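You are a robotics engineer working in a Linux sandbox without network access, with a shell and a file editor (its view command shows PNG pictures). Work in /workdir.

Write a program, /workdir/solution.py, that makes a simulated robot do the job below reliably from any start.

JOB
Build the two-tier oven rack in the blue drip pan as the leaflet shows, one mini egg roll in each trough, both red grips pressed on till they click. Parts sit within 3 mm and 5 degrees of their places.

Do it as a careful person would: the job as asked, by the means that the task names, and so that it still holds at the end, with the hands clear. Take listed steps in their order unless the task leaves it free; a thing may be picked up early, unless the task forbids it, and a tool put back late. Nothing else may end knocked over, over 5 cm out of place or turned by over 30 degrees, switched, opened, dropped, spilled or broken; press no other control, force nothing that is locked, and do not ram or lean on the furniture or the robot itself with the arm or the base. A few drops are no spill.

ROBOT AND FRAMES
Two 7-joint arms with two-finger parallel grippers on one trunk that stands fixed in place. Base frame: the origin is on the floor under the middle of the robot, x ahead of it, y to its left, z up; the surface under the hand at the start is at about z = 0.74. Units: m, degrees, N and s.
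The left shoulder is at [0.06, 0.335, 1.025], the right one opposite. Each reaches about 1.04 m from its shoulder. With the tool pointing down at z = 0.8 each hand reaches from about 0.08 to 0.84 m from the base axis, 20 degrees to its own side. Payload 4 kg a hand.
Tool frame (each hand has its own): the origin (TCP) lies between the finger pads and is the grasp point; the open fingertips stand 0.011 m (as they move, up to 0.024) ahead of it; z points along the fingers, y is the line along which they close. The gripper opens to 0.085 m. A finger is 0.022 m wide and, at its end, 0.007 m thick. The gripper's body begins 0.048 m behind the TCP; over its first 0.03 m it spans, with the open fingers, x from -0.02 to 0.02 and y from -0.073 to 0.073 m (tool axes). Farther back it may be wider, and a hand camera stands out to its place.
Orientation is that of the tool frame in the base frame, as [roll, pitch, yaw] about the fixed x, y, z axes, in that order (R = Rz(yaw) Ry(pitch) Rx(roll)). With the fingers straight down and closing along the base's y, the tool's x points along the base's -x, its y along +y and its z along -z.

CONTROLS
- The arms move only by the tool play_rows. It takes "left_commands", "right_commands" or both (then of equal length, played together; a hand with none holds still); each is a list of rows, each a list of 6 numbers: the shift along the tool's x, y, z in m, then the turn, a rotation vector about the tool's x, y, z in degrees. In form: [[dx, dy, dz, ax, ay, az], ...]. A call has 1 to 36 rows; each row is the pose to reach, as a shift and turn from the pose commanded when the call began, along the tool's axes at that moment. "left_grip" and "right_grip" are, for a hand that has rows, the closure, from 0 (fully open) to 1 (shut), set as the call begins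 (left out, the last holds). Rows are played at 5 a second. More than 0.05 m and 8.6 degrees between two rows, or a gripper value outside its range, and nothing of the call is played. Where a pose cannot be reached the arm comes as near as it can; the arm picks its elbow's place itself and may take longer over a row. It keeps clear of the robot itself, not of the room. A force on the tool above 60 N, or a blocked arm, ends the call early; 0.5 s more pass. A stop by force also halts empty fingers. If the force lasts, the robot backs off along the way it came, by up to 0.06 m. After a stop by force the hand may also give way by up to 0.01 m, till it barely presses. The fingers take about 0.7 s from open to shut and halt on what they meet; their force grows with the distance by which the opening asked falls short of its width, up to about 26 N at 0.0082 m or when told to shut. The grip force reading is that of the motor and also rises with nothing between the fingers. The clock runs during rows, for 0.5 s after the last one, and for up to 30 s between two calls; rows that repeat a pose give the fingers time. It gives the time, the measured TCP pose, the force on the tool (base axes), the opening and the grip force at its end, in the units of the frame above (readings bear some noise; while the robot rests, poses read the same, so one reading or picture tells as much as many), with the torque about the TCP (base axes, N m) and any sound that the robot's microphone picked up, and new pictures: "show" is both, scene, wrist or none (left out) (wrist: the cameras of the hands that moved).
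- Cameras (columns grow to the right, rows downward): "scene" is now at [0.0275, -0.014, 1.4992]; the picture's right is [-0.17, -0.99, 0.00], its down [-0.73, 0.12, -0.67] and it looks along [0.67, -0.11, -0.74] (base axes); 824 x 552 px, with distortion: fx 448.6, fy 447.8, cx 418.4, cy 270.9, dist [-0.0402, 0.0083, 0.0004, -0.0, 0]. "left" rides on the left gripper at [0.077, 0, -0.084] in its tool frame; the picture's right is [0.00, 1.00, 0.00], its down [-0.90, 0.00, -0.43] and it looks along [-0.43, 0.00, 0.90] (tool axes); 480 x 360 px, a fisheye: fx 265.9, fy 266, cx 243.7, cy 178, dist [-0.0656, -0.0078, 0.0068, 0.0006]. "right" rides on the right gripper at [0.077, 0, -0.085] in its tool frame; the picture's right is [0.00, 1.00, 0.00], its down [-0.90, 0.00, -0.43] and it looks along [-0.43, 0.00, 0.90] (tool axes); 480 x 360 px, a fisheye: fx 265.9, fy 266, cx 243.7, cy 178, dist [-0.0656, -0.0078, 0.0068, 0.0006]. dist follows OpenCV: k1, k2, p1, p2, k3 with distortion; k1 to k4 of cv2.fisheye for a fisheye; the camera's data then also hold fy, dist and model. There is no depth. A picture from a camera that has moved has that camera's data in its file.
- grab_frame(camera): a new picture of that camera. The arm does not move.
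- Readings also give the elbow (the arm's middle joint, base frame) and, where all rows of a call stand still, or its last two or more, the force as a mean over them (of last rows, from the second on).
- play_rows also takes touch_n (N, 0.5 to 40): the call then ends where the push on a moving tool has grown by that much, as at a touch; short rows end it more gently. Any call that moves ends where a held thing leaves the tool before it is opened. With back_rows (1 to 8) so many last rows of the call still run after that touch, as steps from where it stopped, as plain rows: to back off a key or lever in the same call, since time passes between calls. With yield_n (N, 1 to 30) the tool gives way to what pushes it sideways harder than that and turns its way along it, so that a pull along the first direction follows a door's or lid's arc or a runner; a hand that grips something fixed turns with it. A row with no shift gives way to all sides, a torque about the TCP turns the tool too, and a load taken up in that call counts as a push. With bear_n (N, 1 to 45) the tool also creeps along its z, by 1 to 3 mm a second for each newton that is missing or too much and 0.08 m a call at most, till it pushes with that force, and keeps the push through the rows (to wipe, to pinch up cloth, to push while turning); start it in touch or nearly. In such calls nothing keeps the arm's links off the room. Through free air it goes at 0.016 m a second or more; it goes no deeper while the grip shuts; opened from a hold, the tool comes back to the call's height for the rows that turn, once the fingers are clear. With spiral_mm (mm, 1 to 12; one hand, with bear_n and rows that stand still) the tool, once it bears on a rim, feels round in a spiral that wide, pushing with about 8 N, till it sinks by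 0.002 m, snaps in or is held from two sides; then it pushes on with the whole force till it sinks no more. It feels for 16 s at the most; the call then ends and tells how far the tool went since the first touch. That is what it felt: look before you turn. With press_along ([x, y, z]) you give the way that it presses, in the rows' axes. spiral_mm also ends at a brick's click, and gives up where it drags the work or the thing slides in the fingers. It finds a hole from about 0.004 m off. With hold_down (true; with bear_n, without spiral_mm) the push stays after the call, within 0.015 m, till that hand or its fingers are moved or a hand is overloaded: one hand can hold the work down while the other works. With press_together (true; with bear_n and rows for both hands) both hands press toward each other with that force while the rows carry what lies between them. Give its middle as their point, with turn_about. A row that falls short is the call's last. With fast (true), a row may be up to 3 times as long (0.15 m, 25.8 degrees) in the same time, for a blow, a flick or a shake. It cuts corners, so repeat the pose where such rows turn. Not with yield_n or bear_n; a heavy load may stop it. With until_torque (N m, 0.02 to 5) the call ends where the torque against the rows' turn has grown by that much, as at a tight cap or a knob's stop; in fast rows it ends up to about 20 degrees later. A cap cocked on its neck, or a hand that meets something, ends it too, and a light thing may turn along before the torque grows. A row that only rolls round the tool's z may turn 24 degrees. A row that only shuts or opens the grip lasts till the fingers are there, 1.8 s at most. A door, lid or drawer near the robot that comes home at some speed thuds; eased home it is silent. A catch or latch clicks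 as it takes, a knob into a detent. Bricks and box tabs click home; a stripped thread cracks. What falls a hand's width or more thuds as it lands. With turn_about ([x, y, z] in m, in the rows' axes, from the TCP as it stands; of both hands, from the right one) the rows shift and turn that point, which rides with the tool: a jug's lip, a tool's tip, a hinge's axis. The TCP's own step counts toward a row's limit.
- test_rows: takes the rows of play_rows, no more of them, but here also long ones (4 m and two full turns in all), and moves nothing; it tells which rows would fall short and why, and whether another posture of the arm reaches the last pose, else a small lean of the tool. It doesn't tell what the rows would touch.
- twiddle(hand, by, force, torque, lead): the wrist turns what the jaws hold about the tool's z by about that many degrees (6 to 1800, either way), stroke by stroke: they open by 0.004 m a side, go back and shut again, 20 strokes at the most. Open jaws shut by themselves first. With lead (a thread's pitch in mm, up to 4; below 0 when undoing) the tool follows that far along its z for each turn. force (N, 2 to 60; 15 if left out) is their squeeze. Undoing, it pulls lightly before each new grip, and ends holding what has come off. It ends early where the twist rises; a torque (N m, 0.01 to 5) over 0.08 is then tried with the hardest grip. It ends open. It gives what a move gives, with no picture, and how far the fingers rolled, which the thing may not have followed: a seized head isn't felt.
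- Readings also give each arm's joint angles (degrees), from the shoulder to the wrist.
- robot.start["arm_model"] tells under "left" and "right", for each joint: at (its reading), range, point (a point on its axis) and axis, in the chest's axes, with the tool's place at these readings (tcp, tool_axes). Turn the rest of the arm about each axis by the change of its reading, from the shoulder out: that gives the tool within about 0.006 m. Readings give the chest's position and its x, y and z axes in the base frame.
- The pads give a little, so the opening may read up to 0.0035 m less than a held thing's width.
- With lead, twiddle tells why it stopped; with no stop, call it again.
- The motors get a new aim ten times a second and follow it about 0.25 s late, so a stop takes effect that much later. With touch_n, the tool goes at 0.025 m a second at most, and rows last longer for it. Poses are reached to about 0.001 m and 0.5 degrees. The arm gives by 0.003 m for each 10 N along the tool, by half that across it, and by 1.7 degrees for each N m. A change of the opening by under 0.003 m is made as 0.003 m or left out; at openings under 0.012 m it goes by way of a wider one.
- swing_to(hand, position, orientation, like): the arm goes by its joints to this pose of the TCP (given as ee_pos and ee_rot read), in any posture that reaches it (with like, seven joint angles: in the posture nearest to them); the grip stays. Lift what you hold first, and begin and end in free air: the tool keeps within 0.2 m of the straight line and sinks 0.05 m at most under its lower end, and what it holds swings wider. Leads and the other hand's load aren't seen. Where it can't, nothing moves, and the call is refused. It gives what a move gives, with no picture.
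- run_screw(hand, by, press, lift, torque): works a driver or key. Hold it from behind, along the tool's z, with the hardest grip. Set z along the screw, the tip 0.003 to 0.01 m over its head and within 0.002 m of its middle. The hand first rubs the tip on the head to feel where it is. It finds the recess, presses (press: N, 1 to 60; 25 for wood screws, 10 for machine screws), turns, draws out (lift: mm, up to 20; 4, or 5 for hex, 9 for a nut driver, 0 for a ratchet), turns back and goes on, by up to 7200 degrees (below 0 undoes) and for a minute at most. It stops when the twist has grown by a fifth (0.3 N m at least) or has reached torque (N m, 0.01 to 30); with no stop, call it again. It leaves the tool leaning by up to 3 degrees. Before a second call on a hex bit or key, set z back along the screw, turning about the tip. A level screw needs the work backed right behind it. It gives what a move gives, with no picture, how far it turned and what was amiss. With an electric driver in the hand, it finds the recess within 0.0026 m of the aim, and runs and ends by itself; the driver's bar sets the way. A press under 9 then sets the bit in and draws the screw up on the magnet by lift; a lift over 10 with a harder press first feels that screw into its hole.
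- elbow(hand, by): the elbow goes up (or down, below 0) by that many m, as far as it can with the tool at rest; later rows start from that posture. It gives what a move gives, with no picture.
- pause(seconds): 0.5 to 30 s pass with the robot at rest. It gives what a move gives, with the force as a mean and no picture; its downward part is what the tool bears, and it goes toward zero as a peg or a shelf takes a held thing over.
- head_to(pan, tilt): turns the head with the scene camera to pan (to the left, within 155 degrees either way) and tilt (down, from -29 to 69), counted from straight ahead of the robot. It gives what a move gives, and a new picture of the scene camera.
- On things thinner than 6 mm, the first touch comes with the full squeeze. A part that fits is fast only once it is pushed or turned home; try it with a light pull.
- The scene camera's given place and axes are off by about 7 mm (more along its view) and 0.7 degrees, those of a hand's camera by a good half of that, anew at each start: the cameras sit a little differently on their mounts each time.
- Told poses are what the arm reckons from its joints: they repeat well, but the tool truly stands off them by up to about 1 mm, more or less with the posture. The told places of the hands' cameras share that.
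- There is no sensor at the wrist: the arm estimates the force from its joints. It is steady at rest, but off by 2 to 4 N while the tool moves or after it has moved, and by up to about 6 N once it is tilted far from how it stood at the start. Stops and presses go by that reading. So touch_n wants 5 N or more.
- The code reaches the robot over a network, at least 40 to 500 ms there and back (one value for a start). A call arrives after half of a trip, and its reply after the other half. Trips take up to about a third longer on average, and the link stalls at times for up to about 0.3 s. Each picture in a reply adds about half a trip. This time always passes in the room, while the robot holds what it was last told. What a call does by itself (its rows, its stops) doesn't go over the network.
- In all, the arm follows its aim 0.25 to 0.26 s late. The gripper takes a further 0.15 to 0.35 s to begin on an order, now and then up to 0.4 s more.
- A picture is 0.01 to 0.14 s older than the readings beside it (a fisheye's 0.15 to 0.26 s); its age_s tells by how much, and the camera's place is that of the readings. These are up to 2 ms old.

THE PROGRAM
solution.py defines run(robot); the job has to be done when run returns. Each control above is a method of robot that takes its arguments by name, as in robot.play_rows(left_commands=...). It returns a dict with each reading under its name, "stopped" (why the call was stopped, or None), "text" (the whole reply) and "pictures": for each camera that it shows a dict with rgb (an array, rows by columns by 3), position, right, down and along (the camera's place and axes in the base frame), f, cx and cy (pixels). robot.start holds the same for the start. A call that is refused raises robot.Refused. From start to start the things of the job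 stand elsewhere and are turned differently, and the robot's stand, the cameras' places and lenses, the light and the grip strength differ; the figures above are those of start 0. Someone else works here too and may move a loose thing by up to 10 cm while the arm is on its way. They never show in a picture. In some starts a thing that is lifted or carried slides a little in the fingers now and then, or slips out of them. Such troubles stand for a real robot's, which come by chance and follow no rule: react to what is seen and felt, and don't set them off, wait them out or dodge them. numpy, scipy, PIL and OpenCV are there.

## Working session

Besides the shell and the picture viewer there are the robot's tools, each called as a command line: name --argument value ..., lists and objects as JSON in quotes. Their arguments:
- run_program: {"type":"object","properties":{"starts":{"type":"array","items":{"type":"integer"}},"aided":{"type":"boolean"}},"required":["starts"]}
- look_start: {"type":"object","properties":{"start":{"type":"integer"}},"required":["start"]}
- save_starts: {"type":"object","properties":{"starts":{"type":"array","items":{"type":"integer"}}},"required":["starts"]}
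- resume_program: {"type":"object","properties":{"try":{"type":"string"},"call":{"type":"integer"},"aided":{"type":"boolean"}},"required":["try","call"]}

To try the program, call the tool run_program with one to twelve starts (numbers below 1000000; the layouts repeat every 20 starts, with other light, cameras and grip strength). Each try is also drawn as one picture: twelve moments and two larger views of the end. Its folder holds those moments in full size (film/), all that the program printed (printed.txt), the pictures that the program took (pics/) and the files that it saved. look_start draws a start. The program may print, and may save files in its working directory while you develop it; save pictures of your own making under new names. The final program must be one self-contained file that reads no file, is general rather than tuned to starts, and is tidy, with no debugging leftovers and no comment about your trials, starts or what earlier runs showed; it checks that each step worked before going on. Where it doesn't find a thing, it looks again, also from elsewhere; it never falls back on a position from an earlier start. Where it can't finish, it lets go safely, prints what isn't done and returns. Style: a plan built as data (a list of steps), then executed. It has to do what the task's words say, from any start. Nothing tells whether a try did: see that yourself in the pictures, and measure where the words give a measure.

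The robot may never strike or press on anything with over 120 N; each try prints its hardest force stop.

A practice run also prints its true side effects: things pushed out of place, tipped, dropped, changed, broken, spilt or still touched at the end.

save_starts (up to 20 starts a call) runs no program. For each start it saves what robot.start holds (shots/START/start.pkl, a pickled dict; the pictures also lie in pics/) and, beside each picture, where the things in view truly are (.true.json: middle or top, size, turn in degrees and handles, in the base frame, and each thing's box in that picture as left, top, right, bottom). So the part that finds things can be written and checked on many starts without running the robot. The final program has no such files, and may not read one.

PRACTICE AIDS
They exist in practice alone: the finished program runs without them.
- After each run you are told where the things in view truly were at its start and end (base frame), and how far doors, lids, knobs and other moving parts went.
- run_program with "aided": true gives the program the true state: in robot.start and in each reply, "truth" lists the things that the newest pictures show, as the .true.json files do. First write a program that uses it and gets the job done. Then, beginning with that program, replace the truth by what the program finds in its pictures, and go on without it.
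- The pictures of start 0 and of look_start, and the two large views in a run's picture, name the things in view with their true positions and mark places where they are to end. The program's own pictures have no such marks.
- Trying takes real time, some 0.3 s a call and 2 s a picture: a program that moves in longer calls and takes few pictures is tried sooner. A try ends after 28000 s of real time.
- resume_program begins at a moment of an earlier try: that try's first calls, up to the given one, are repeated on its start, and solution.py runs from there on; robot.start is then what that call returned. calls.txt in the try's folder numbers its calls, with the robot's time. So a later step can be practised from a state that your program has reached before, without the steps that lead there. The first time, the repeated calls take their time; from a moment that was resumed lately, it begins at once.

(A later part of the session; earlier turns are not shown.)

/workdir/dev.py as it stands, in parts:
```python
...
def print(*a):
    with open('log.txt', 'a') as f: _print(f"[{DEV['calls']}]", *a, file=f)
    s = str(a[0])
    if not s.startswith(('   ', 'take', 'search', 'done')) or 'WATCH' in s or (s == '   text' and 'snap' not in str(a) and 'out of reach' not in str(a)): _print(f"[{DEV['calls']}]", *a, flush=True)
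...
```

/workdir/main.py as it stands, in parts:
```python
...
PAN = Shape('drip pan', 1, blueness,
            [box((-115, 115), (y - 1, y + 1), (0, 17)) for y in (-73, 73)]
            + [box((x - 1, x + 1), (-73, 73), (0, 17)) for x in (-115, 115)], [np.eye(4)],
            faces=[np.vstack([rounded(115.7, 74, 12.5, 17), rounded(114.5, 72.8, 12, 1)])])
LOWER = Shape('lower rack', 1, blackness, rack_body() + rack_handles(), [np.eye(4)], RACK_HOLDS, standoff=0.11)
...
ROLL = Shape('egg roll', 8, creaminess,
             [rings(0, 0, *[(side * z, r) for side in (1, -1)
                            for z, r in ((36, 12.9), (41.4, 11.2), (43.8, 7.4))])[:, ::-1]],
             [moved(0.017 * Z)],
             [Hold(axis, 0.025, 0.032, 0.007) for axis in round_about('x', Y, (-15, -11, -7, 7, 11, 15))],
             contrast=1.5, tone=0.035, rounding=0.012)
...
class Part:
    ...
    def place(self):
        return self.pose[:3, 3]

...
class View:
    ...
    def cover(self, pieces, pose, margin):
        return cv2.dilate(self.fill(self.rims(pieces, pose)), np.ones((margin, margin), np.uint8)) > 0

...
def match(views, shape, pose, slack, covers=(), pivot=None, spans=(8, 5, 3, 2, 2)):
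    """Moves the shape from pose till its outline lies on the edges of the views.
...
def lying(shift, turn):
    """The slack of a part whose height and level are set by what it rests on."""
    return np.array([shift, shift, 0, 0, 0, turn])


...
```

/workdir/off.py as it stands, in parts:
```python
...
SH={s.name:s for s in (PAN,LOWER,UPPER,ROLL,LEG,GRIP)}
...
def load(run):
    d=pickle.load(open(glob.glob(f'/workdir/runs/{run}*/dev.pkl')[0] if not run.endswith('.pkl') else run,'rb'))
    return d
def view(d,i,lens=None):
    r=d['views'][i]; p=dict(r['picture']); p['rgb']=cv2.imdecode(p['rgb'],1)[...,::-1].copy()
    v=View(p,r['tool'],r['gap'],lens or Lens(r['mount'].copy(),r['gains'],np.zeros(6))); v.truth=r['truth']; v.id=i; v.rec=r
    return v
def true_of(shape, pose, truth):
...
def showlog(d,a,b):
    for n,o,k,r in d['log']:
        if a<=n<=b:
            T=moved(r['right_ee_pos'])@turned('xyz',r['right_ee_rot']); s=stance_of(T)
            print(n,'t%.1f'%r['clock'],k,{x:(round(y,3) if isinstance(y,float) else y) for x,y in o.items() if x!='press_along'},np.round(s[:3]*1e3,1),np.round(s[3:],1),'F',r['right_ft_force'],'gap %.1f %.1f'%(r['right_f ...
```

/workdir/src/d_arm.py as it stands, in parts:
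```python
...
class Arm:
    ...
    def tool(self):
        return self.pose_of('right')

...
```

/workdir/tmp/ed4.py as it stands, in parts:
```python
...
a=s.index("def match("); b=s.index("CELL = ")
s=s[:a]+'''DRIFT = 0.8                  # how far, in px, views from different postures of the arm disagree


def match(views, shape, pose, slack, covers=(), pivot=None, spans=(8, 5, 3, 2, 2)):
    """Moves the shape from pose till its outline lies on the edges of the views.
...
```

```bash
cd /workdir; cat src/c_vision.py; cat dev.py; cat L.sh mk.sh; ls
```

```text
# ---------------------------------------------------------------- seeing

@dataclass
class Lens:
    """What is learnt about the hand camera: its pose on the tool and its colour balance."""
    mount: np.ndarray
    gains: np.ndarray = 1.0
    slack: tuple = (0.005, 0.005, 0.005, 0.5, 0.5, 0.5)


class View:
    """One fisheye picture with the pose of the hand that took it."""

    def __init__(self, picture, tool, gap, lens):
        self.picture, self.tool, self.gap, self.lens = picture, tool, gap, lens
        rows, columns = np.indices(picture['rgb'].shape[:2])
        self.blind = np.hypot(columns - picture['cx'], rows - picture['cy']) > 250
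        self.blind[:4] = self.blind[-4:] = self.blind[:, :4] = self.blind[:, -4:] = True
        self.blind |= self.cover(finger_pieces(gap) + [PALM], tool, 3)

    @property
    def camera(self):
        return self.tool @ self.lens.mount

    def shade(self, shape):
        """The picture in the shape's shade and in plain brightness, both relative to the light round about."""
        rgb = (self.picture['rgb'] * self.lens.gains).astype(np.float32)
        light = cv2.GaussianBlur(rgb.max(axis=2), (0, 0), 10) + 30
        return np.dstack([shape.shade(*rgb.transpose(2, 0, 1)) / light, shape.contrast * rgb[..., 1] / light])

    def pixels(self, points):
        """Where points given in the camera's frame show in the picture."""
        lens = self.picture
        off_axis = np.hypot(points[..., 0], points[..., 1]) + 1e-12
        angle = np.minimum(np.arctan2(off_axis, points[..., 2]), 1.5)
        scale = angle * np.polyval([*lens['dist'][::-1], 1], angle ** 2) / off_axis
        return points[..., :2] * scale[..., None] * (lens['f'], lens['fy']) + (lens['cx'], lens['cy'])

    def shows(self, point):
        point = carried(inv(self.camera), point)
        return norm(point) < 0.5 and not sample(self.blind, self.pixels(point))

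    def rims(self, pieces, pose):
        """The outline of each piece as a closed chain of points in the camera's frame, some 3 px apart."""
        to_camera = inv(self.camera) @ pose
        for piece in pieces:
            points = carried(to_camera, piece)
            middle = points.mean(axis=0) / norm(points.mean(axis=0))
            depth = points @ middle
            if middle[2] < 0.1 or depth.min() < 0.005:
                continue
            across = np.array([middle[2], 0, -middle[0]]) / np.hypot(middle[0], middle[2])
            flat = points @ np.c_[across, np.cross(middle, across)] / depth[:, None] * self.picture['f']
            hull = cv2.convexHull(flat.astype(np.float32), returnPoints=False).ravel()
            hull = np.r_[hull, hull[0]]
            length = np.r_[0, np.cumsum(norm(np.diff(flat[hull], axis=0), axis=1))]
            stops = np.linspace(0, length[-1], max(12, int(length[-1] / 3)), endpoint=False)
            yield np.stack([np.interp(stops, length, column) for column in points[hull].T], axis=1)

    def fill(self, rims):
        mask = np.zeros(self.picture['rgb'].shape[:2], np.uint8)
        for rim in rims:
            cv2.fillPoly(mask, [np.round(self.pixels(rim) * 8).astype(np.int32)], 1, shift=3)
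        return mask

    def cover(self, pieces, pose, margin):
        return cv2.dilate(self.fill(self.rims(pieces, pose)), np.ones((margin, margin), np.uint8)) > 0

    def outline(self, pieces, pose, hidden):
        """Points on the visible silhouette (in the part's frame), their pixels and outward normals."""
        rims = list(self.rims(pieces, pose))
        if not rims:
            return np.zeros((0, 3)), np.zeros((0, 2)), np.zeros((0, 2))
        chains = [self.pixels(rim) for rim in rims]
        along = np.vstack([np.roll(chain, -1, 0) - np.roll(chain, 1, 0) for chain in chains])
        normals = along[:, ::-1] * (1, -1) / (norm(along, axis=1, keepdims=True) + 1e-9)
        pixels, inside = np.vstack(chains), self.fill(rims)
        seen = (sample(hidden, pixels) == 0) & (sample(inside, pixels + 2 * normals) == 0)
        seen &= sample(inside, pixels + 3.5 * normals) == 0
        return carried(inv(pose) @ self.camera, np.vstack(rims)[seen]), pixels[seen], normals[seen]


def sample(image, pixels):
    """The image's values at these pixels: nearest for masks, interpolated otherwise."""
    if image.dtype != np.float32:
        columns, rows = np.moveaxis(np.round(pixels).astype(int).clip(0, np.array(image.shape[::-1]) - 1), -1, 0)
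        return image[rows, columns]
    if not pixels.size:
        return np.zeros(pixels.shape[:-1] + image.shape[2:], np.float32)
    return cv2.remap(image, pixels.astype(np.float32), None, cv2.INTER_CUBIC, borderMode=cv2.BORDER_REPLICATE)


def tone(views, shape, pose):
    """The shade that two thirds of the area inside the shape's outline have at least."""
    inside = [view.shade(shape)[view.cover(shape.solid, pose, 1) & ~view.blind, 0] for view in views]
    return np.percentile(np.concatenate([[0], *inside]), 33)


def edges_near(shade, pixels, normals, span):
    """How far out along each normal the shade falls most steeply; NaN where it does not fall."""
    steps = np.arange(-span - 1, span + 1.1, 0.5)
    lines = pixels[:, None] + steps[:, None] * normals[:, None]
    sideways = normals[:, None, ::-1] * (1, -1)
    profile = sum(sample(shade, lines + k * sideways) for k in (-1, 0, 1)) / 3
    change, steps = profile[:, :-3] - profile[:, 3:], (steps[:-3] + steps[3:]) / 2
    fall = change[..., 0] + abs(change[..., 1])
    before, here, after = fall[:, :-2], fall[:, 1:-1], fall[:, 2:]
    peaks = (here >= before) & (here > after) & (here > 0.07)
    best = np.arange(len(pixels)), np.argmax(peaks * here * np.exp(-0.5 * (steps[1:-1] / span) ** 2), axis=1)
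    fine = 0.25 * (before - after)[best] / np.minimum((before - 2 * here + after)[best], -1e-9)
    return np.where(peaks[best], steps[1:-1][best[1]] + fine, np.nan)


@dataclass
class Match:
    pose: np.ndarray
    lens_offset: np.ndarray
    share: float             # the share of the visible outline that lies on an edge
    witnesses: int           # the number of views that show a fair stretch of it


DRIFT = 0.8                  # how far, in px, views from different postures of the arm disagree


def match(views, shape, pose, slack, covers=(), pivot=None, spans=(8, 5, 3, 2, 2)):
    """Moves the shape from pose till its outline lies on the edges of the views.

    slack is how far it may be off along and about the pivot's axes (m, degrees); covers are parts
    that may hide it. The camera moves on its mount too, within the slack of the lens.
    """
    pivot = moved(pose[:3, 3]) if pivot is None else pivot
    scales = np.r_[slack[:3], slack[3:] * shape.turns, views[0].lens.slack]
    free = np.flatnonzero(scales)
    drift = DRIFT * (len(views) > 1)
    shades = [view.shade(shape) for view in views]
    hidden = [view.blind | view.cover([carried(part.pose, piece) for part in covers for piece in part.shape.solid],
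                                      np.eye(4), 5) for view in views]

    def unpack(state):
        values = np.zeros(len(scales))
        values[free] = state[:len(free)] * scales[free]
        return pivot @ nudged(values[:6]) @ inv(pivot) @ pose, nudged(values[6:])

    def misses(state):
        guess, offset = unpack(state)
        return in_picture @ state[len(free):] + np.concatenate([
            ((view.pixels(carried(inv(view.camera @ offset) @ guess, points)) - edges) * normals).sum(axis=1)
            for view, (points, edges, normals) in zip(views, pairs)])

    state = np.zeros(len(free) + 1 + 2 * len(views))     # the poses, the outline's swell, each view's drift
    unit = np.eye(len(state))
    for span in spans:
        guess, offset = unpack(state)
        pairs, visible = [], 0
        for view, shade, mask, shift in zip(views, shades, hidden, drift * state[len(free) + 1:].reshape(-1, 2)):
            points, pixels, normals = view.outline(shape.faces or shape.solid,
                                                   view.camera @ inv(view.camera @ offset) @ guess, mask)
            out = edges_near(shade, pixels + shift, normals, span)
            hit = ~np.isnan(out)
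            pairs.append((points[hit], (pixels + shift + out[:, None] * normals)[hit], normals[hit]))
            visible += len(points)
        in_picture = np.insert(drift * block_diag(*[normals for _, _, normals in pairs]), 0, 0.3, axis=1)
        for _ in range(3):
            miss = misses(state)
            slopes = np.column_stack([*[(misses(state + 1e-3 * step) - miss) / 1e-3 for step in unit[:len(free)]],
                                      in_picture])
            weights = 1 / (1 + (miss / max(0.6, span / 4)) ** 2)
            state -= np.linalg.solve(slopes.T @ (slopes * weights[:, None]) + unit, slopes.T @ (weights * miss) + state)
    hits = np.split(abs(misses(state)) < 1.2, np.cumsum([len(points) for points, _, _ in pairs]))
    counts = np.array([part.sum() for part in hits])
    return Match(*unpack(state), counts.sum() / max(visible, 1), (counts >= 8).sum())


CELL = 0.002
AREA = np.stack(np.meshgrid(np.arange(0.12, 1.0, CELL), np.arange(-0.8, 0.45, CELL), indexing='ij'), axis=-1)


def plan_view(views, shape, height):
    """The shape's shade on a level plane over AREA, as the views that see each spot agree on it."""
    points = np.dstack([AREA, np.full(AREA.shape[:2], height)])
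    total, seen = np.zeros((2, *AREA.shape[:2]), np.float32)
    for view in views:
        pixels = view.pixels(carried(inv(view.camera), points))
        weight = ~sample(view.blind, pixels) / norm(points - view.camera[:3, 3], axis=2) ** 4
        total += weight * sample(view.shade(shape)[..., 0].clip(-0.8, 0.6), pixels)
        seen += weight
    unseen = seen == 0
    plan = total / (seen + unseen)
    plan[unseen] = np.median(plan[~unseen])
    return plan


def stencil(pieces, pose):
    """A filter that gives the mean inside the pieces' plan less the mean just around it."""
    half = int(norm(carried(pose, np.vstack(pieces))[:, :2], axis=1).max() / CELL) + 6
    mask = np.zeros((2 * half + 1,) * 2, np.uint8)
    for piece in pieces:
        corners = (carried(pose, piece)[:, 1::-1] / CELL + half) * 8
        cv2.fillConvexPoly(mask, cv2.convexHull(np.round(corners).astype(np.int32)), 1, shift=3)
    around = cv2.dilate(mask, np.ones((9, 9), np.uint8)) - cv2.dilate(mask, np.ones((3, 3), np.uint8))
    return (mask / mask.sum() - around / around.sum()).astype(np.float32)


def likely_poses(views, shape, rest, count):
    """The spots and turns at which the shape, lying as rest says, best fits the views."""
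    pieces = shape.faces or shape.solid
    points = carried(rest, np.vstack(pieces))
    plan = plan_view(views, shape, np.median(points[:, 2]))
    radius = norm(points[:, :2], axis=1).max()
    yaws = np.linspace(0, 180, int(radius / 0.002), endpoint=False)
    girth = cv2.distanceTransform(np.uint8(stencil(pieces, rest) > 0), cv2.DIST_L2, 3).max()
    plan = cv2.morphologyEx(cv2.GaussianBlur(plan, (0, 0), 0.7), cv2.MORPH_TOPHAT, np.ones((2 * int(girth) + 7,) * 2))
    fits = np.stack([cv2.filter2D(plan, -1, stencil(pieces, turned('z', yaw) @ rest)) for yaw in yaws])
    best = fits.max(axis=0)
    for _ in range(count):
        spot = np.unravel_index(best.argmax(), best.shape)
        yield moved([*AREA[spot], 0]) @ turned('z', yaws[fits[(slice(None), *spot)].argmax()]) @ rest
        best[norm(AREA - AREA[spot], axis=2) < min(radius, 0.03)] = -1




# ================================================================ DEV HARNESS
import pickle, time, os
np.set_printoptions(suppress=True, linewidth=200, precision=2)
NAMES = {PAN: 'blue drip pan', LOWER: 'black lower rack', UPPER: 'silver upper rack', LOWER_ON_BLUE: 'black lower rack', ROLL: 'mini egg roll', LEG: 'rack leg', LEG_LYING: 'rack leg', GRIP: 'red grip'}
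CENTRE = {PAN: .009, LOWER: .023, LOWER_ON_BLUE: .023, UPPER: .022}
DEV = dict(log=[], n=0, calls=0, truth=[], cases=[], views={}, bench=None, t0=time.process_time())
_print = print
def print(*a):
    with open('log.txt', 'a') as f: _print(f"[{DEV['calls']}]", *a, file=f)
    s = str(a[0])
    if not s.startswith(('   ', 'take', 'search', 'done')) or 'WATCH' in s or (s == '   text' and 'snap' not in str(a) and 'out of reach' not in str(a)): _print(f"[{DEV['calls']}]", *a, flush=True)
def true_of(shape, pose, truth):
    c = carried(pose, np.array([0, 0, CENTRE.get(shape, 0)]))
    L = [t for t in truth if t['name'] == NAMES[shape]]
    if not L: return None
    t = min(L, key=lambda t: norm(t['centre'] - c)); d = (c - t['centre']) * 1e3
    if shape is GRIP and norm(d) > 25: return None
    ax = pose[:3, 1 if shape is GRIP else 0]; yaw = np.degrees(np.arctan2(ax[1], ax[0]))
    if shape is GRIP and t['tilt'] > 45: yaw += 90
    return d, (0 if shape is LEG else near_angle(2 * (yaw - t['yaw']), 0) / 2), t
def err(shape, pose, truth):
    e = true_of(shape, pose, truth)
    return '-' if e is None else '(%.1f %.1f %.1f|%.1f t%d)' % (*e[0], e[1], e[2]['tilt'])
_play = Arm.play
def play(self, rows, side='right', **o):
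    DEV['calls'] += 1
    try: return _play(self, rows, side, **o)
    finally:
        r = self.reading; x = [l[:170] for l in r['text'].split('\n') if not l.startswith(('left_', 'right_', 'chest', 'head pan', 'clock', 'right joints', 'left joints')) and 'as much as was asked' not in l and 'picture' not in l]
        if x: print('   text', x)
        j = r['right_joint angles']; DEV['j6'], was = j[5], DEV.get('j6', 90)
        if j[5] < 5 <= was: print('FLIP', stance_of(self.tool), j)
        DEV.setdefault('log', []).append((DEV['calls'], o, len(rows), {k: v for k, v in r.items() if k.startswith('right') or k in ('stopped', 'clock')}))
Arm.play = play
def watch(r):
    T = r.get('truth', []); b = DEV['bench']; old = DEV['truth']
    for t in T:
        L = [o for o in old if o['name'] == t['name']]
        if L and min(norm(np.array(o['centre']) - t['centre']) for o in L) > .008 and not (b.held and NAMES[b.held.shape] == t['name']) and not any(norm(carried(p.pose, np.array([0, 0, CENTRE.get(p.shape, 0)])) - t['centre']) < .005 for p in b.parts) and DEV['calls'] > 40: print('   WATCH', t['name'], t['centre'], t['yaw'], t['tilt'])
    DEV['truth'] = old + T
TAG = {}
_look = Arm.look
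def look(self):
    v = _look(self); watch(self.reading); v.truth = self.reading.get('truth', []); v.id = DEV['calls']; b = DEV['bench']; TAG[id(v.picture)] = (v.truth, v.id)
    DEV['views'][v.id] = dict(picture={**v.picture, 'rgb': cv2.imencode('.png', v.picture['rgb'][..., ::-1])[1]}, tool=v.tool, gap=v.gap, truth=v.truth,
        parts=[(p.shape.name, p.pose.copy(), bool(p.base), p is b.held) for p in b.parts], in_hand=b.in_hand, mount=self.lens.mount.copy(), gains=self.lens.gains)
    e = b.held and true_of(b.held.shape, v.tool @ b.in_hand, v.truth)
    if e and (norm(e[0]) > 3 or 3 < abs(e[1]) < 85 or (e[2]['tilt'] > 3 and b.held.shape in (LOWER, UPPER, LEG))): print('SLID', b.held.shape.name, err(b.held.shape, v.tool @ b.in_hand, v.truth), 'in tool', v.tool[:3, :3].T @ e[0])
    if b.held and v.truth: print('   load', b.held.shape.name, err(b.held.shape, v.tool @ b.in_hand, v.truth), 'gap %.1f F %.1f' % (self.gap * 1e3, self.squeeze))
    return v
Arm.look = look
_match = match
def match(views, shape, pose, slack, covers=(), pivot=None, **k):
    m = _match(views, shape, pose, slack, covers, pivot, **k)
    for v in views: v.truth, v.id = TAG[id(v.picture)]
    truth = [t for v in views for t in v.truth]
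    DEV['cases'].append(dict(views=[v.id for v in views], shape=shape.name, pose=pose.copy(), slack=slack, covers=[(p.shape.name, p.pose.copy()) for p in covers], pivot=pivot, k=k, out=(m.pose.copy(), m.share, m.witnesses), gains=views[0].lens.gains, mount=views[0].lens.mount.copy(), lslack=views[0].lens.slack))
    if len(views) == 1 or 'spans' in k:
        print('   fit', shape.name, 'held' if pivot is not None else '', '%.2f/%d' % (m.share, m.witnesses), 'moved %.1f %.1f' % tuple(np.array(apart(pose, m.pose)) * (1e3, 1)), err(shape, m.pose, truth), *([twist_of(m.lens_offset) * [1e3, 1e3, 1e3, 1, 1, 1], 'table %.4f' % m.pose[2, 3]] if 'spans' in k else []))
    e = true_of(shape, m.pose, truth)
    if CHEAT and len(views) == 1 and e is not None and (not convincing(m) or norm(e[0]) > 5):
        e0 = true_of(shape, pose, truth)
        if e0 is not None and norm(e0[0]) < 4:
            print('   CHEAT', shape.name); m.pose = pose; m.share, m.witnesses = 1, 99
    return m
_search = Bench.search
def search(self, shape, views):
    _search(self, shape, views); truth = views[-1].truth + [t for v in views for t in v.truth]; parts = self.loose(shape)
    es = [true_of(shape, p.pose, truth) for p in parts]
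    print('search', shape.name, len(parts), 'missing %d' % self.missing(shape), *[err(shape, p.pose, truth) if e else p.place * 1e3 for p, e in zip(parts, es) if e is None or norm(e[0]) > 3])
Bench.search = search
_take = Builder.take
def take(self, part, move, base=None):
    if move.hold: print('take', part.shape.name, 'cost %.1f' % move.cost, stance_of(part.pose @ move.grasp), '->', stance_of(move.goal @ move.grasp))
    _take(self, part, move, base); print('   took gap %.1f F %.1f' % (self.arm.gap * 1e3, self.arm.squeeze), self.arm.reading['right_joint angles'])
Builder.take = take
_lower = Builder.lower
def lower(self, goal, entry, force):
    r = _lower(self, goal, entry, force); print('   lowered short %.1f' % (r * 1e3), self.arm.reading['right_ft_force'], self.arm.reading['right_joint angles']); return r
Builder.lower = lower
_unmoved = Builder.unmoved
def unmoved(self, part):
    r = _unmoved(self, part); print('   unmoved', r); return r
Builder.unmoved = unmoved
_swing = Arm.swing
def swing(self, *a):
    DEV['calls'] += 1; _swing(self, *a); print('   swung', self.reading['right_joint angles'])
Arm.swing = swing
_init = Bench.__init__
def init(self, robot):
    _init(self, robot); DEV['bench'] = self
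Bench.__init__ = init
_run = run
CHEAT = False
def verdict():
    T = DEV['bench'].arm.robot.head_to(pan=-12, tilt=48)['truth']
    def frame(shape, ref=None):
        t = next(t for t in T if t['name'] == NAMES[shape]); p = moved(np.array(t['centre']) - Z * CENTRE[shape]) @ turned('z', t['yaw'])
        return p if ref is None else facing(p, ref[:3, 0])
    P = frame(PAN); F = {PAN: P, LOWER: frame(LOWER, P), UPPER: frame(UPPER, P)}; up = {PAN: 0, LOWER: 4, UPPER: 76}; out = {}
    for s in PLAN:
        if s.shape is None: continue
        for k, goal in enumerate((F[s.base] @ s.local, raised(P, up[s.base] * MM) @ s.local)):
            goal = goal @ turned('z', FITS[s.shape].yaws[0]) @ turned('z', 90 * (s.shape is GRIP)); e = true_of(s.shape, goal, T)
            if e is None and s.shape is GRIP: continue
            o = out.setdefault(s.shape.name, [0, 0, 0]); o[k] = max(o[k], norm(e[0]) if e else 99); o[2] = max(o[2], abs(e[1]) if e else 99)
    print('VERDICT', 'ok' if max(max(o[:2]) for o in out.values()) < 3 else 'CHECK', *['%s %.1f/%.1f/%d' % (k, *o) for k, o in out.items()])
def run(robot):
    try: _run(robot)
    finally:
        try: verdict()
        except Exception as e: print('no verdict', repr(e))
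        pickle.dump({k: DEV[k] for k in ('cases', 'views', 'log')}, open('dev.pkl', 'wb'))
        print('cpu %.0f' % (time.process_time() - DEV['t0']), 'views', len(DEV['views']))
L () 
{ 
    awk -v a=$2 -v b=$3 '{n=substr($1,2,length($1)-2)+0} n>=a&&n<=b' runs/$1/log.txt | cut -c1-${4:-170}
}
#!/bin/sh
# mk.sh dev|final
cd /workdir; cat src/a_*.py src/b_*.py src/c_*.py src/d_*.py src/e_*.py src/f_*.py > main.py
if [ "$1" = final ]; then cp main.py solution.py; else cat main.py dev.py > solution.py; fi
python -c "import solution"
L.sh
__pycache__
dev.py
ed.py
exp_drop.py
exp_gap.py
exp_roll.py
exp_w2.py
exp_wedge.py
inj.py
main.py
mk.sh
mki.sh
off.py
pics
py.sh
runs
shots
solution.py
src
src_c4
src_c5
start0
tmp
xlib.py
xvis.py
```

```bash
cd /workdir; source L.sh; ls runs | tail -12; grep -n "fit lower rack\|fit drip pan\|^\[[0-9]*\] done\|lowered\|sits" runs/036_start8/log.txt | cut -c1-130 | sed 's/^[0-9]*://' | head -120
```

```text
035_start16
035_start17
036_start14
036_start15
036_start16
036_start17
036_start18
036_start19
036_start5
036_start6
036_start8
036_start9
[29]    fit lower rack  0.98/6 moved 0.7 0.0 (-0.3 0.0 0.0|-0.6 t0) [ -3.08   0.54 -13.86  -0.03  -0.06  -0.29] table 0.7400
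[31]    fit drip pan  1.00/1 moved 1.4 0.2 (-0.4 -0.4 0.0|0.1 t0)
[43] done: find the parts
[45]    fit lower rack  0.97/1 moved 0.4 0.0 (-0.7 -0.2 0.0|-0.6 t0)
[47]    fit lower rack  0.95/1 moved 0.0 0.0 (-0.7 -0.2 0.0|-0.6 t0)
[52]    fit lower rack held 0.77/1 moved 2.3 3.0 (-0.2 -0.8 0.0|-0.3 t3)
[52]    fit drip pan  1.00/1 moved 0.4 0.1 (-0.4 -0.8 0.0|0.1 t0)
[54]    lowered short -0.2 [0.5, 0.0, 4.8] [-1.7, 71.2, -59.3, 62.5, 60.1, 75.8, 43.9]
[57]    fit drip pan  1.00/1 moved 0.3 0.1 (-0.2 -0.5 0.0|0.1 t0)
[57]    fit lower rack  0.93/1 moved 1.5 0.0 (0.2 -1.0 0.0|0.1 t0)
[57] done: lower rack into the pan
[66]    fit lower rack  0.93/1 moved 0.9 0.1 (-0.6 -0.5 0.0|0.2 t0)
[71]    fit lower rack  0.94/1 moved 0.2 0.0 (-0.5 -0.3 0.0|0.2 t0)
[71] done: egg roll into the lower trough at -66 mm
[80]    fit lower rack  0.92/1 moved 0.3 0.0 (-0.3 -0.6 0.0|0.2 t0)
[85]    fit lower rack  0.89/1 moved 0.2 0.0 (-0.4 -0.4 0.0|0.2 t0)
[85] done: egg roll into the lower trough at -22 mm
[94]    fit lower rack  0.92/1 moved 0.1 0.0 (-0.3 -0.3 0.0|0.3 t0)
[99]    fit lower rack  0.91/1 moved 0.4 0.1 (-0.1 -0.7 0.0|0.2 t0)
[99] done: egg roll into the lower trough at 22 mm
[108]    fit lower rack  0.92/1 moved 0.3 0.0 (-0.4 -0.5 0.0|0.1 t0)
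[113]    fit lower rack  0.87/1 moved 0.3 0.0 (-0.2 -0.4 0.0|0.1 t0)
[113] done: egg roll into the lower trough at 66 mm
[122]    fit lower rack  0.92/1 moved 0.4 0.1 (0.2 -0.6 0.0|0.2 t0)
[124]    lowered short 0.0 [0.6, -0.1, 7.9] [-8.1, 72.4, -64.9, 52.2, 65.7, 82.6, 86.5]
[127]    fit lower rack  0.96/1 moved 1.9 0.1 (-0.4 0.2 0.0|0.1 t0)
[127] done: leg into the socket at 100, 58 mm
[137]    fit lower rack  0.90/1 moved 1.2 0.1 (-1.5 -0.3 0.0|-0.0 t0)
[139]    lowered short -0.2 [-0.5, 0.3, 5.8] [9.7, 67.4, -49.4, 53.1, 52.4, 67.2, -35.4]
[142]    fit lower rack  0.90/1 moved 0.4 0.0 (-1.3 0.0 0.0|-0.1 t0)
[145] done: leg into the socket at -100, 58 mm
[154]    fit lower rack  0.82/1 moved 0.4 0.1 (-1.2 -0.4 0.0|-0.1 t0)
[156]    lowered short 2.3 [-0.3, 1.0, 3.2] [2.8, 70.1, -69.8, 68.3, 63.5, 79.6, 59.5]
[159]    fit lower rack  0.84/1 moved 1.1 0.6 (-0.2 -0.0 0.0|0.5 t0)
[162] done: leg into the socket at -100, -58 mm
[171]    fit lower rack  0.95/1 moved 0.2 0.4 (-0.4 -0.2 0.0|0.0 t0)
[173]    lowered short -0.3 [-1.2, 0.0, 8.1] [-21.9, 68.6, -72.8, 81.3, 65.7, 77.4, 71.6]
[177]    fit lower rack  0.96/1 moved 0.4 0.3 (-0.2 -0.6 0.0|0.3 t0)
[177] done: leg into the socket at 100, -58 mm
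[179]    fit lower rack  0.95/1 moved 0.4 0.1 (-0.6 -0.5 0.0|0.2 t0)
[181]    fit lower rack  0.91/1 moved 0.1 0.1 (-0.6 -0.5 0.0|0.4 t0)
[183]    fit lower rack  0.95/1 moved 0.2 0.0 (-0.4 -0.6 0.0|0.3 t0)
[183] done: check the lower tier
[193]    fit lower rack  0.90/1 moved 0.4 0.2 (-0.6 -0.9 0.0|0.2 t0)
[195]    lowered short 1.1 [0.1, 0.3, 2.3] [-4.5, 68.0, -67.1, 60.0, 59.4, 82.7, 46.3]
[198]    fit lower rack  0.87/1 moved 0.3 0.1 (-0.4 -0.9 0.0|0.3 t0)
[198] done: upper rack on to the legs
[238]    lowered short -0.0 [0.6, 0.2, 5.1] [-34.1, 45.0, -32.8, 109.9, 39.5, 37.5, 6.1]
[281]    lowered short 0.2 [-1.2, -0.2, 6.3] [-8.3, 68.1, -24.0, 66.0, 35.9, 96.0, 7.9]
[298]    lowered short -0.1 [0.6, -0.4, 7.3] [17.0, 54.6, -27.8, 56.5, 26.3, 69.7, -36.7]
[303] done: red grip on to the tab at -100 mm
[316]    lowered short -0.8 [-0.3, -2.0, 7.8] [-9.7, 64.8, -23.0, 71.4, 34.4, 88.6, 7.8]
[331]    lowered short -0.2 [0.4, -1.5, 8.0] [-45.3, 53.2, -51.7, 109.9, 57.3, 47.8, 81.6]
[346]    lowered short 0.6 [3.0, -0.4, 5.1] [-5.4, 66.9, -17.5, 66.3, 31.5, 93.8, 11.2]
[361]    lowered short 0.1 [1.4, -1.3, 4.6] [-1.7, 49.8, -23.9, 65.3, 19.8, 67.2, -16.6]
[366] done: red grip on to the tab at 100 mm
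[380] done: egg roll into the upper trough at -66 mm
[394] done: egg roll into the upper trough at 66 mm
[408] done: egg roll into the upper trough at -22 mm
[422] done: egg roll into the upper trough at 22 mm
[424] done: check the upper tier
```

```bash
cd /workdir; cat off.py | head -60; cat py.sh; cat > tmp/creep.py <<'EOF'
import sys, pickle, glob, re, numpy as np
for r in sys.argv[1:]:
    d = pickle.load(open(f'runs/{r}/dev.pkl','rb'))
    done = {int(m.group(1)): m.group(2) for m in (re.match(r'\[(\d+)\] done: (.*)', l) for l in open(f'runs/{r}/log.txt')) if m}
    last=None; pan=None; print('==',r)
    for i,v in sorted(d['views'].items()):
        T={t['name']:t for t in v['truth']}
        if 'blue drip pan' in T: pan=T['blue drip pan']
        l=T.get('black lower rack')
        if l is None or pan is None: continue
        o=(np.array(l['centre'])-pan['centre'])*1e3
        if np.linalg.norm(o[:2])>20 or o[2]>25: continue
        key=(tuple(np.round(np.array(l['centre'][:2])*1e3)),l['yaw'],tuple(np.round(np.array(pan['centre'][:2])*1e3)),pan['yaw'])
        if key!=last:
            nxt=min([k for k in done if k>=i],default=None)
            print(i,'off',np.round(o[:2]),'yaw',(l['yaw']-pan['yaw']+90)%180-90,'pan',pan['centre'][:2],pan['yaw'],done.get(nxt))
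        last=key
EOF
./py.sh tmp/creep.py 036_start8 036_start9 036_start19 036_start16
```

```text
"""offline helpers on dev.pkl files"""
import sys, pickle, glob, time
sys.path.insert(0,'/workdir')
from main import *
import main
np.set_printoptions(suppress=True, linewidth=200, precision=2)
SH={s.name:s for s in (PAN,LOWER,UPPER,ROLL,LEG,GRIP)}
NAMES = {PAN: 'blue drip pan', LOWER: 'black lower rack', UPPER: 'silver upper rack', LOWER_ON_BLUE: 'black lower rack', ROLL: 'mini egg roll', LEG: 'rack leg', LEG_LYING: 'rack leg', GRIP: 'red grip'}
CENTRE = {PAN: .009, LOWER: .023, LOWER_ON_BLUE: .023, UPPER: .022}
def load(run):
    d=pickle.load(open(glob.glob(f'/workdir/runs/{run}*/dev.pkl')[0] if not run.endswith('.pkl') else run,'rb'))
    return d
def view(d,i,lens=None):
    r=d['views'][i]; p=dict(r['picture']); p['rgb']=cv2.imdecode(p['rgb'],1)[...,::-1].copy()
    v=View(p,r['tool'],r['gap'],lens or Lens(r['mount'].copy(),r['gains'],np.zeros(6))); v.truth=r['truth']; v.id=i; v.rec=r
    return v
def true_of(shape, pose, truth):
    c = carried(pose, np.array([0, 0, CENTRE.get(shape, 0)]))
    L = [t for t in truth if t['name'] == NAMES[shape]]
    if not L: return None
    t = min(L, key=lambda t: norm(t['centre'] - c)); d = (c - t['centre']) * 1e3
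    if shape is GRIP and norm(d) > 25: return None
    ax = pose[:3, 1 if shape is GRIP else 0]; yaw = np.degrees(np.arctan2(ax[1], ax[0]))
    if shape is GRIP and t['tilt'] > 45: yaw += 90
    return d, (0 if shape is LEG else near_angle(2 * (yaw - t['yaw']), 0) / 2), t
def err(shape, pose, truth):
    e = true_of(shape, pose, truth)
    return '-' if e is None else '(%.1f %.1f %.1f|%.1f t%d)' % (*e[0], e[1], e[2]['tilt'])
def true_pose(shape,t):
    return moved(np.array(t['centre']) - Z * CENTRE.get(shape, 0)) @ turned('z', t['yaw'])
def draw(v,items,sc=2,crop=None,img=None):
    im=cv2.resize((v.picture['rgb'] if img is None else img)[...,::-1],None,fx=sc,fy=sc,interpolation=cv2.INTER_CUBIC)
    for shape,pose,col in items:
        _,px,_=v.outline(shape.faces or shape.solid,pose,v.blind)
        for p in px: cv2.circle(im,tuple(np.round((p+.5)*sc-.5).astype(int)),1,col,-1)
    if crop: im=im[crop[1]*sc:crop[3]*sc,crop[0]*sc:crop[2]*sc]
    return im
def tile(ims,cols,out):
    h=max(i.shape[0] for i in ims); w=max(i.shape[1] for i in ims)
    ims=[np.pad(i,((0,h-i.shape[0]),(0,w-i.shape[1]),(0,0))) for i in ims]
    while len(ims)%cols: ims.append(ims[0]*0)
    cv2.imwrite(out,np.vstack([np.hstack(ims[i:i+cols]) for i in range(0,len(ims),cols)]))
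def survey_set(run, n=10):
    d=load(run); ids=list(d['views'])[:n]
    lens=Lens(d['views'][ids[0]]['mount'].copy()); vs=[view(d,i,lens) for i in ids]
    lens.gains=wood_gains(vs[:4]); truth=list({(t['name'],tuple(t['centre'])):t for v in vs for t in v.truth}.values())
    p=true_pose(LOWER,[t for t in truth if t['name']==NAMES[LOWER]][0])
    m=match(vs,LOWER,p,np.array([.01,.01,0,0,0,5]),spans=(14,10,8,6,4,3,2,2))
    lens.mount=lens.mount@m.lens_offset; lens.slack=np.zeros(6)
    return vs,truth
def showlog(d,a,b):
    for n,o,k,r in d['log']:
        if a<=n<=b:
            T=moved(r['right_ee_pos'])@turned('xyz',r['right_ee_rot']); s=stance_of(T)
            print(n,'t%.1f'%r['clock'],k,{x:(round(y,3) if isinstance(y,float) else y) for x,y in o.items() if x!='press_along'},np.round(s[:3]*1e3,1),np.round(s[3:],1),'F',r['right_ft_force'],'gap %.1f %.1f'%(r['right_finger_gap']*1e3,r['right_gripper_force']),(r['stopped'] or '')[:40])
#!/bin/sh
cd /workdir; PYTHONPATH=/workdir:$PYTHONPATH exec python "$@"
== 036_start8
57 off [1. 0.] yaw 0.0 pan [0.645, -0.128] -85.0 lower rack into the pan
127 off [ 3. -2.] yaw 0.0 pan [0.645, -0.128] -85.0 leg into the socket at 100, 58 mm
== 036_start9
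58 off [ 1. -1.] yaw 0.0 pan [0.622, -0.18] -88.0 lower rack into the pan
131 off [ 1. -1.] yaw 1.0 pan [0.622, -0.18] -88.0 leg into the socket at 100, 58 mm
146 off [ 1. -2.] yaw 1.0 pan [0.622, -0.18] -88.0 leg into the socket at -100, 58 mm
256 off [ 2. -2.] yaw 1.0 pan [0.622, -0.18] -88.0 red grip on to the tab at 100 mm
== 036_start19
58 off [1. 1.] yaw 0.0 pan [0.652, -0.171] -85.0 lower rack into the pan
74 off [1. 2.] yaw 0.0 pan [0.652, -0.171] -85.0 egg roll into the lower trough at -66 mm
123 off [1. 3.] yaw 0.0 pan [0.652, -0.171] -85.0 egg roll into the lower trough at 66 mm
154 off [0. 3.] yaw 0.0 pan [0.652, -0.171] -85.0 leg into the socket at -100, 58 mm
169 off [0. 3.] yaw 1.0 pan [0.652, -0.171] -85.0 leg into the socket at -100, -58 mm
184 off [1. 3.] yaw 1.0 pan [0.652, -0.171] -85.0 leg into the socket at 100, -58 mm
== 036_start16
55 off [0. 3.] yaw 0.0 pan [0.501, -0.231] -94.0 lower rack into the pan
94 off [1. 0.] yaw 0.0 pan [0.501, -0.231] -94.0 lower rack into the pan
171 off [2. 0.] yaw 0.0 pan [0.501, -0.231] -94.0 leg into the socket at 100, 58 mm
```

```bash
cd /workdir; source L.sh; L 036_start8 114 128 150; cat > tmp/a.py <<'EOF'
from off import *
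d=load('036_start8'); showlog(d,116,127)
d=load('036_start19'); showlog(d,67,74)
EOF
./py.sh tmp/a.py | cut -c1-170; L 036_start19 60 75 150; for r in runs/036_*; do grep -h "load leg" $r/log.txt | awk '{printf "%s %s %s %s  ", $4,$5,$6,$7}'; echo; done
```

```text
[115]    fit leg  0.93/1 moved 1.2 0.0 (0.5 0.9 0.0|0.0 t0)
[117]    fit leg  0.87/1 moved 0.4 0.0 (0.4 0.5 0.0|0.0 t0)
[117]    unmoved True
[120]    took gap 14.8 F 29.8 [10.9, 58.1, -57.7, 79.5, 48.9, 74.5, -13.1]
[122]    load leg (-1.3 0.8 -0.3|0.0 t0) gap 14.8 F 29.7
[122]    fit lower rack  0.92/1 moved 0.4 0.1 (0.2 -0.6 0.0|0.2 t0)
[124]    lowered short 0.0 [0.6, -0.1, 7.9] [-8.1, 72.4, -64.9, 52.2, 65.7, 82.6, 86.5]
[127]    fit lower rack  0.96/1 moved 1.9 0.1 (-0.4 0.2 0.0|0.1 t0)
[127]    fit leg  0.86/1 moved 1.5 0.0 (-0.7 0.4 0.0|0.0 t0)
[127] done: leg into the socket at 100, 58 mm
[127] take leg cost 0.2 [   0.48   -0.05    0.8    -8.66   -5.   -240.  ] -> [   0.69   -0.03    0.81    2.61   -9.65 -164.89]
116 t320.6 2 {} [478.3  -7.7 836.7] [  -4.5    2.5 -120. ] F [1.7, 0.6, 1.8] gap 29.2 0.0 
117 t321.8 1 {'show': 'wrist'} [478.4  -7.6 836.7] [  -4.5    2.5 -120. ] F [1.8, 0.6, 1.8] gap 29.2 0.1 
118 t324.6 8 {'touch_n': 8} [476.8 -10.9 802.2] [  -4.5    2.5 -120. ] F [-0.5, 0.2, 4.2] gap 29.2 0.1 
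119 t326.5 1 {'right_grip': 1.0} [476.9 -10.8 802.5] [  -4.5    2.5 -120. ] F [-0.4, 0.3, 4.3] gap 14.8 29.4 
120 t328.9 7 {} [476.8 -10.3 837.6] [  -4.5    2.5 -120. ] F [0.9, 1.7, -0.4] gap 14.8 29.8 
121 t332.9 15 {} [ 712.3 -222.7  858.3] [ -4.1  -3.2 -54.8] F [2.3, 0.0, 2.7] gap 14.8 29.7 
122 t334.2 1 {'show': 'wrist'} [ 712.3 -222.8  858.2] [ -4.1  -3.2 -54.8] F [2.3, -0.1, 2.7] gap 14.8 29.7 
123 t336.1 2 {} [ 713.3 -222.8  834.2] [ -4.2  -2.9 -54.8] F [-0.5, -1.7, 1.4] gap 14.8 29.7 
124 t339.8 14 {'touch_n': 8} [ 713.5 -222.6  812.5] [ -4.2  -2.9 -54.7] F [0.6, -0.1, 7.9] gap 14.8 29.5 
125 t341.4 1 {'right_grip': 0.742} [ 713.6 -222.9  810.2] [ -4.2  -2.9 -54.8] F [0.6, 0.2, 3.6] gap 21.6 0.0 
126 t343.0 3 {} [ 710.6 -218.   864.6] [ -4.2  -2.9 -54.7] F [2.3, 1.3, 4.7] gap 21.6 0.1 
127 t344.3 1 {'show': 'wrist'} [ 710.6 -218.3  864.4] [ -4.2  -2.9 -54.8] F [2.3, 1.3, 4.8] gap 21.6 0.0 
67 t175.9 27 {} [647.9 -89.3 846.6] [ -10.7    3.8 -169.1] F [-3.1, -0.8, 0.2] gap 25.2 0.9 
68 t177.3 4 {} [ 648.8 -100.3  847.4] [ -11.5    4.4 -175.8] F [-2.7, 0.5, 1.2] gap 25.2 1.0 
69 t178.1 1 {'show': 'wrist'} [ 648.8 -100.3  847.3] [ -11.5    4.4 -175.8] F [-2.6, 0.5, 1.3] gap 25.2 0.4 
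70 t179.8 4 {} [648.5 -99.9 814.1] [ -11.5    4.4 -175.8] F [-2.0, 1.2, 0.4] gap 25.2 0.1 
71 t182.0 8 {'touch_n': 6} [ 648.5 -100.2  788.5] [ -11.5    4.4 -175.8] F [-1.9, 1.4, 2.4] gap 25.2 1.0 
72 t183.4 1 {'right_grip': 0.624} [ 648.6 -100.5  788.5] [ -11.5    4.4 -175.8] F [-2.6, 0.1, 2.6] gap 32.0 0.0 
73 t184.6 3 {} [653.  -90.  841.8] [ -11.5    4.4 -175.7] F [-2.1, 1.3, -1.1] gap 32.0 0.1 
74 t185.4 1 {'show': 'wrist'} [653.1 -90.2 841.7] [ -11.5    4.4 -175.8] F [-2.1, 1.2, -1.2] gap 32.0 0.0 
[62]    fit egg roll  0.96/1 moved 1.2 0.5 (-1.7 0.7 -0.0|-0.5 t0)
[64]    fit egg roll  0.91/1 moved 0.1 0.0 (-1.6 0.7 -0.0|-0.5 t0)
[64]    unmoved True
[66]    took gap 25.6 F 1.1 [27.9, 77.9, -64.1, 30.8, 61.1, 75.4, 117.6]
[69] SLID egg roll (-0.1 1.9 2.8|-0.3 t11) in tool [-0.24 -1.31 -3.09]
[69]    load egg roll (-0.1 1.9 2.8|-0.3 t11) gap 25.2 F 0.4
[69]    fit egg roll held 0.94/1 moved 2.3 0.8 (-0.0 1.6 0.5|-0.3 t11)
[69]    fit lower rack  0.85/1 moved 0.4 0.1 (-1.1 1.0 0.0|-0.2 t0)
[74]    fit lower rack  0.86/1 moved 1.1 0.1 (-1.0 1.2 0.0|-0.2 t0)
[74]    fit egg roll  1.00/1 moved 0.8 0.1 (-0.6 0.6 0.0|-0.1 t12)
[74] done: egg roll into the lower trough at -66 mm
[74] take egg roll cost 2.8 [ 0.63  0.12  0.77  6.33 -5.81 -7.17] -> [   0.65   -0.14    0.79   -7.38    4.41 -175.48]
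(-0.3 1.1 0.6|0.0 t0)  (-0.6 0.4 -0.3|0.0 t0)  (1.1 -1.5 -0.2|0.0 t0)  (0.2 -0.8 0.0|0.0 t0)  
(-0.1 -0.5 -0.5|0.0 t0)  (-0.0 1.2 0.4|0.0 t0)  (-0.4 0.8 -0.6|0.0 t1)  (1.0 -0.8 -0.2|0.0 t0)  
(-0.4 1.7 0.3|0.0 t0)  (0.6 -0.2 -0.0|0.0 t0)  (-0.7 -0.0 4.1|0.0 t1)  (-0.0 -0.0 0.0|0.0 t0)  
(0.9 -0.9 0.0|0.0 t0)  (-0.2 0.6 0.7|0.0 t0)  (0.2 0.3 0.4|0.0 t0)  (0.0 -0.1 0.2|0.0 t0)  
(0.2 -0.4 -0.6|0.0 t0)  (0.3 -1.3 -0.3|0.0 t0)  (-0.5 -0.1 0.0|0.0 t0)  (-0.3 0.1 0.6|0.0 t0)  
(-1.4 1.0 -0.5|0.0 t0)  (-1.3 0.4 -0.9|0.0 t0)  (-2.0 1.2 0.1|0.0 t0)  (-1.5 1.3 0.2|0.0 t0)  
(-0.1 -0.1 0.0|0.0 t0)  (-1.0 0.3 0.1|0.0 t0)  (-1.1 1.4 -0.2|0.0 t0)  (-0.5 0.1 0.1|0.0 t0)  
(0.5 0.0 0.7|0.0 t0)  (1.0 0.1 -0.0|0.0 t0)  (-0.4 0.8 0.6|0.0 t0)  (1.0 -1.1 -0.1|0.0 t0)  
(-1.3 0.8 -0.3|0.0 t0)  (-0.1 -0.2 -0.8|0.0 t1)  (-0.6 0.7 2.0|0.0 t0)  (-1.3 0.6 0.1|0.0 t0)  
(-0.2 0.2 -0.4|0.0 t0)  (0.8 0.1 -0.1|0.0 t0)  (0.6 -1.5 -0.1|0.0 t0)  (-0.3 0.3 0.5|0.0 t0)  
```

```bash
cd /workdir; cat > tmp/rollstat.py <<'EOF'
from off import *
import re
rows=[]; rel=[]
for r in sorted(glob.glob('runs/036_*')):
    d=load(r.split('/')[1]+'/dev.pkl' if 0 else '/workdir/'+r+'/dev.pkl'); V=d['views']
    for c in d['cases']:
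        if len(c['views'])!=1: continue
        v=V[c['views'][0]]
        if c['shape']=='egg roll' and c['pivot'] is not None:
            R=v['tool'][:3,:3]; a=true_of(ROLL,c['pose'],v['truth']); b=true_of(ROLL,c['out'][0],v['truth'])
            if a and b: rows.append(np.r_[R.T@a[0],R.T@b[0],c['out'][1]])
    # rack vs pan in one view
    for i,v in sorted(V.items()):
        P={n:(p,based) for n,p,based,held in v['parts'] if n in('drip pan','lower rack') and not held}
        if len(P)<2 or not P['lower rack'][1]: continue
        if not any(c['views']==[i] and c['shape'] in('lower rack','upper rack') and c['pivot'] is None for c in d['cases']): continue
        if norm(v['tool'][:2,3]-P['drip pan'][0][:2,3])>.16: continue
        T={t['name']:t for t in v['truth']}
        if 'blue drip pan' not in T or 'black lower rack' not in T: continue
        w=view(d,i); parts=[Part(SH[n],p,based) for n,p,based,held in v['parts']]
        for (n,p,based,held) in v['parts']:
            if held: w.blind|=w.cover(SH[n].solid,w.tool@v['in_hand'],5)
        parts=[q for q,x in zip(parts,v['parts']) if not x[3]]
        out=[]
        for s in (PAN,LOWER):
            q=next(x for x in parts if x.shape is s)
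            cov=[o for o in parts if o is not q and o.place[2]>q.place[2]-.002 and norm(o.place-q.place)<.25]
            m=match([w],q.looks,q.pose,lying(.002,1),cov); e=true_of(s,m.pose,v['truth']); out+=[*e[0][:2],e[1],m.share]
        up=any(n=='upper rack' and b for n,p,b,h in v['parts']); hl=[n for n,p,b,h in v['parts'] if h]
        rel.append((r[-7:],i,up,hl[0] if hl else '',out))
rows=np.array(rows); print('roll in hand (tool xyz) prior mean/sd/max',rows[:,:3].mean(0),rows[:,:3].std(0),abs(rows[:,:3]).max(0)); print('fit',rows[:,3:6].mean(0),rows[:,3:6].std(0),abs(rows[:,3:6]).max(0),len(rows))
pickle.dump(rel,open('tmp/rel.pkl','wb'))
for name in sorted({x[0] for x in rel}):
    for up in (False,True):
        A=np.array([x[4] for x in rel if x[0]==name and x[2]==up]); D=A[:,4:7]-A[:,0:3]
        print(name,up,len(A),'mean',D.mean(0),'sd',D.std(0),'max',abs(D).max(0),'share min',A[:,[3,7]].min(0))
EOF
./py.sh tmp/rollstat.py
```

```text
roll in hand (tool xyz) prior mean/sd/max [-0.13  0.04  0.2 ] [0.73 0.49 0.61] [3.02 1.31 3.09]
fit [ 0.35  0.11 -0.4 ] [0.72 0.56 0.98] [2.58 1.41 4.67] 77
_start5 False 21 mean [-0.11 -0.32 -0.25] sd [0.4  0.32 0.24] max [1.13 1.25 0.73] share min [0.9  0.74]
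_start5 True 11 mean [-0.4  -0.44 -0.36] sd [1.79 0.88 0.23] max [3.3  2.05 0.77] share min [0.99 0.66]
_start6 False 21 mean [ 0.44  0.44 -0.09] sd [0.77 0.6  0.39] max [2.39 1.41 1.45] share min [0.95 0.73]
_start6 True 11 mean [-2.04 -0.54  0.06] sd [1.5  0.8  0.24] max [4.27 2.7  0.47] share min [0.99 0.48]
_start8 False 21 mean [0.02 0.1  0.08] sd [0.47 0.37 0.18] max [1.06 0.91 0.59] share min [0.95 0.82]
_start8 True 10 mean [-0.17 -0.09  0.21] sd [0.61 0.57 0.53] max [1.87 1.45 1.75] share min [0.99 0.69]
_start9 False 21 mean [-0.29  0.53 -0.44] sd [0.37 0.29 0.37] max [1.03 1.22 0.99] share min [0.98 0.83]
_start9 True 11 mean [-1.03  0.68 -0.58] sd [0.47 0.35 0.31] max [2.01 1.13 0.84] share min [1.  0.7]
start14 False 23 mean [ 0.05 -0.4   0.12] sd [0.21 0.49 0.43] max [0.4  1.35 0.82] share min [0.92 0.87]
start14 True 11 mean [-0.6  -1.21  1.21] sd [1.12 0.69 0.88] max [2.81 2.5  2.99] share min [0.99 0.63]
start15 False 21 mean [-0.3  -0.42  0.05] sd [0.36 0.76 0.11] max [1.06 2.23 0.29] share min [0.91 0.84]
start15 True 11 mean [-0.8  -0.55  0.11] sd [1.09 0.6  0.79] max [3.8  2.14 2.34] share min [0.99 0.6 ]
start16 False 21 mean [-0.38  0.17  0.09] sd [0.21 0.34 0.12] max [0.88 0.79 0.25] share min [0.93 0.87]
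start16 True 11 mean [-0.44  0.07  0.32] sd [0.49 0.38 0.44] max [1.79 0.89 1.7 ] share min [0.99 0.67]
start17 False 20 mean [ 0.37 -0.15  0.54] sd [0.51 0.72 0.48] max [1.21 2.02 1.71] share min [0.74 0.75]
start17 True 11 mean [ 0.74  0.17 -0.28] sd [0.3  1.18 0.95] max [1.26 2.74 3.24] share min [0.99 0.61]
start18 False 24 mean [ 0.13 -0.75 -0.24] sd [0.44 1.6  0.16] max [1.09 6.46 0.47] share min [0.91 0.62]
start18 True 11 mean [-1.   -0.5  -0.36] sd [1.29 1.03 0.19] max [3.57 3.63 0.86] share min [1.   0.54]
start19 False 19 mean [-0.   -0.28 -0.29] sd [0.6  0.43 0.51] max [1.61 0.95 1.4 ] share min [0.88 0.67]Traceback (most recent call last):
  File "/workdir/tmp/rollstat.py", line 35, in <module>
    A=np.array([x[4] for x in rel if x[0]==name and x[2]==up]); D=A[:,4:7]-A[:,0:3]
                                                                  ~^^^^^^^
IndexError: too many indices for array: array is 1-dimensional, but 2 were indexed
```

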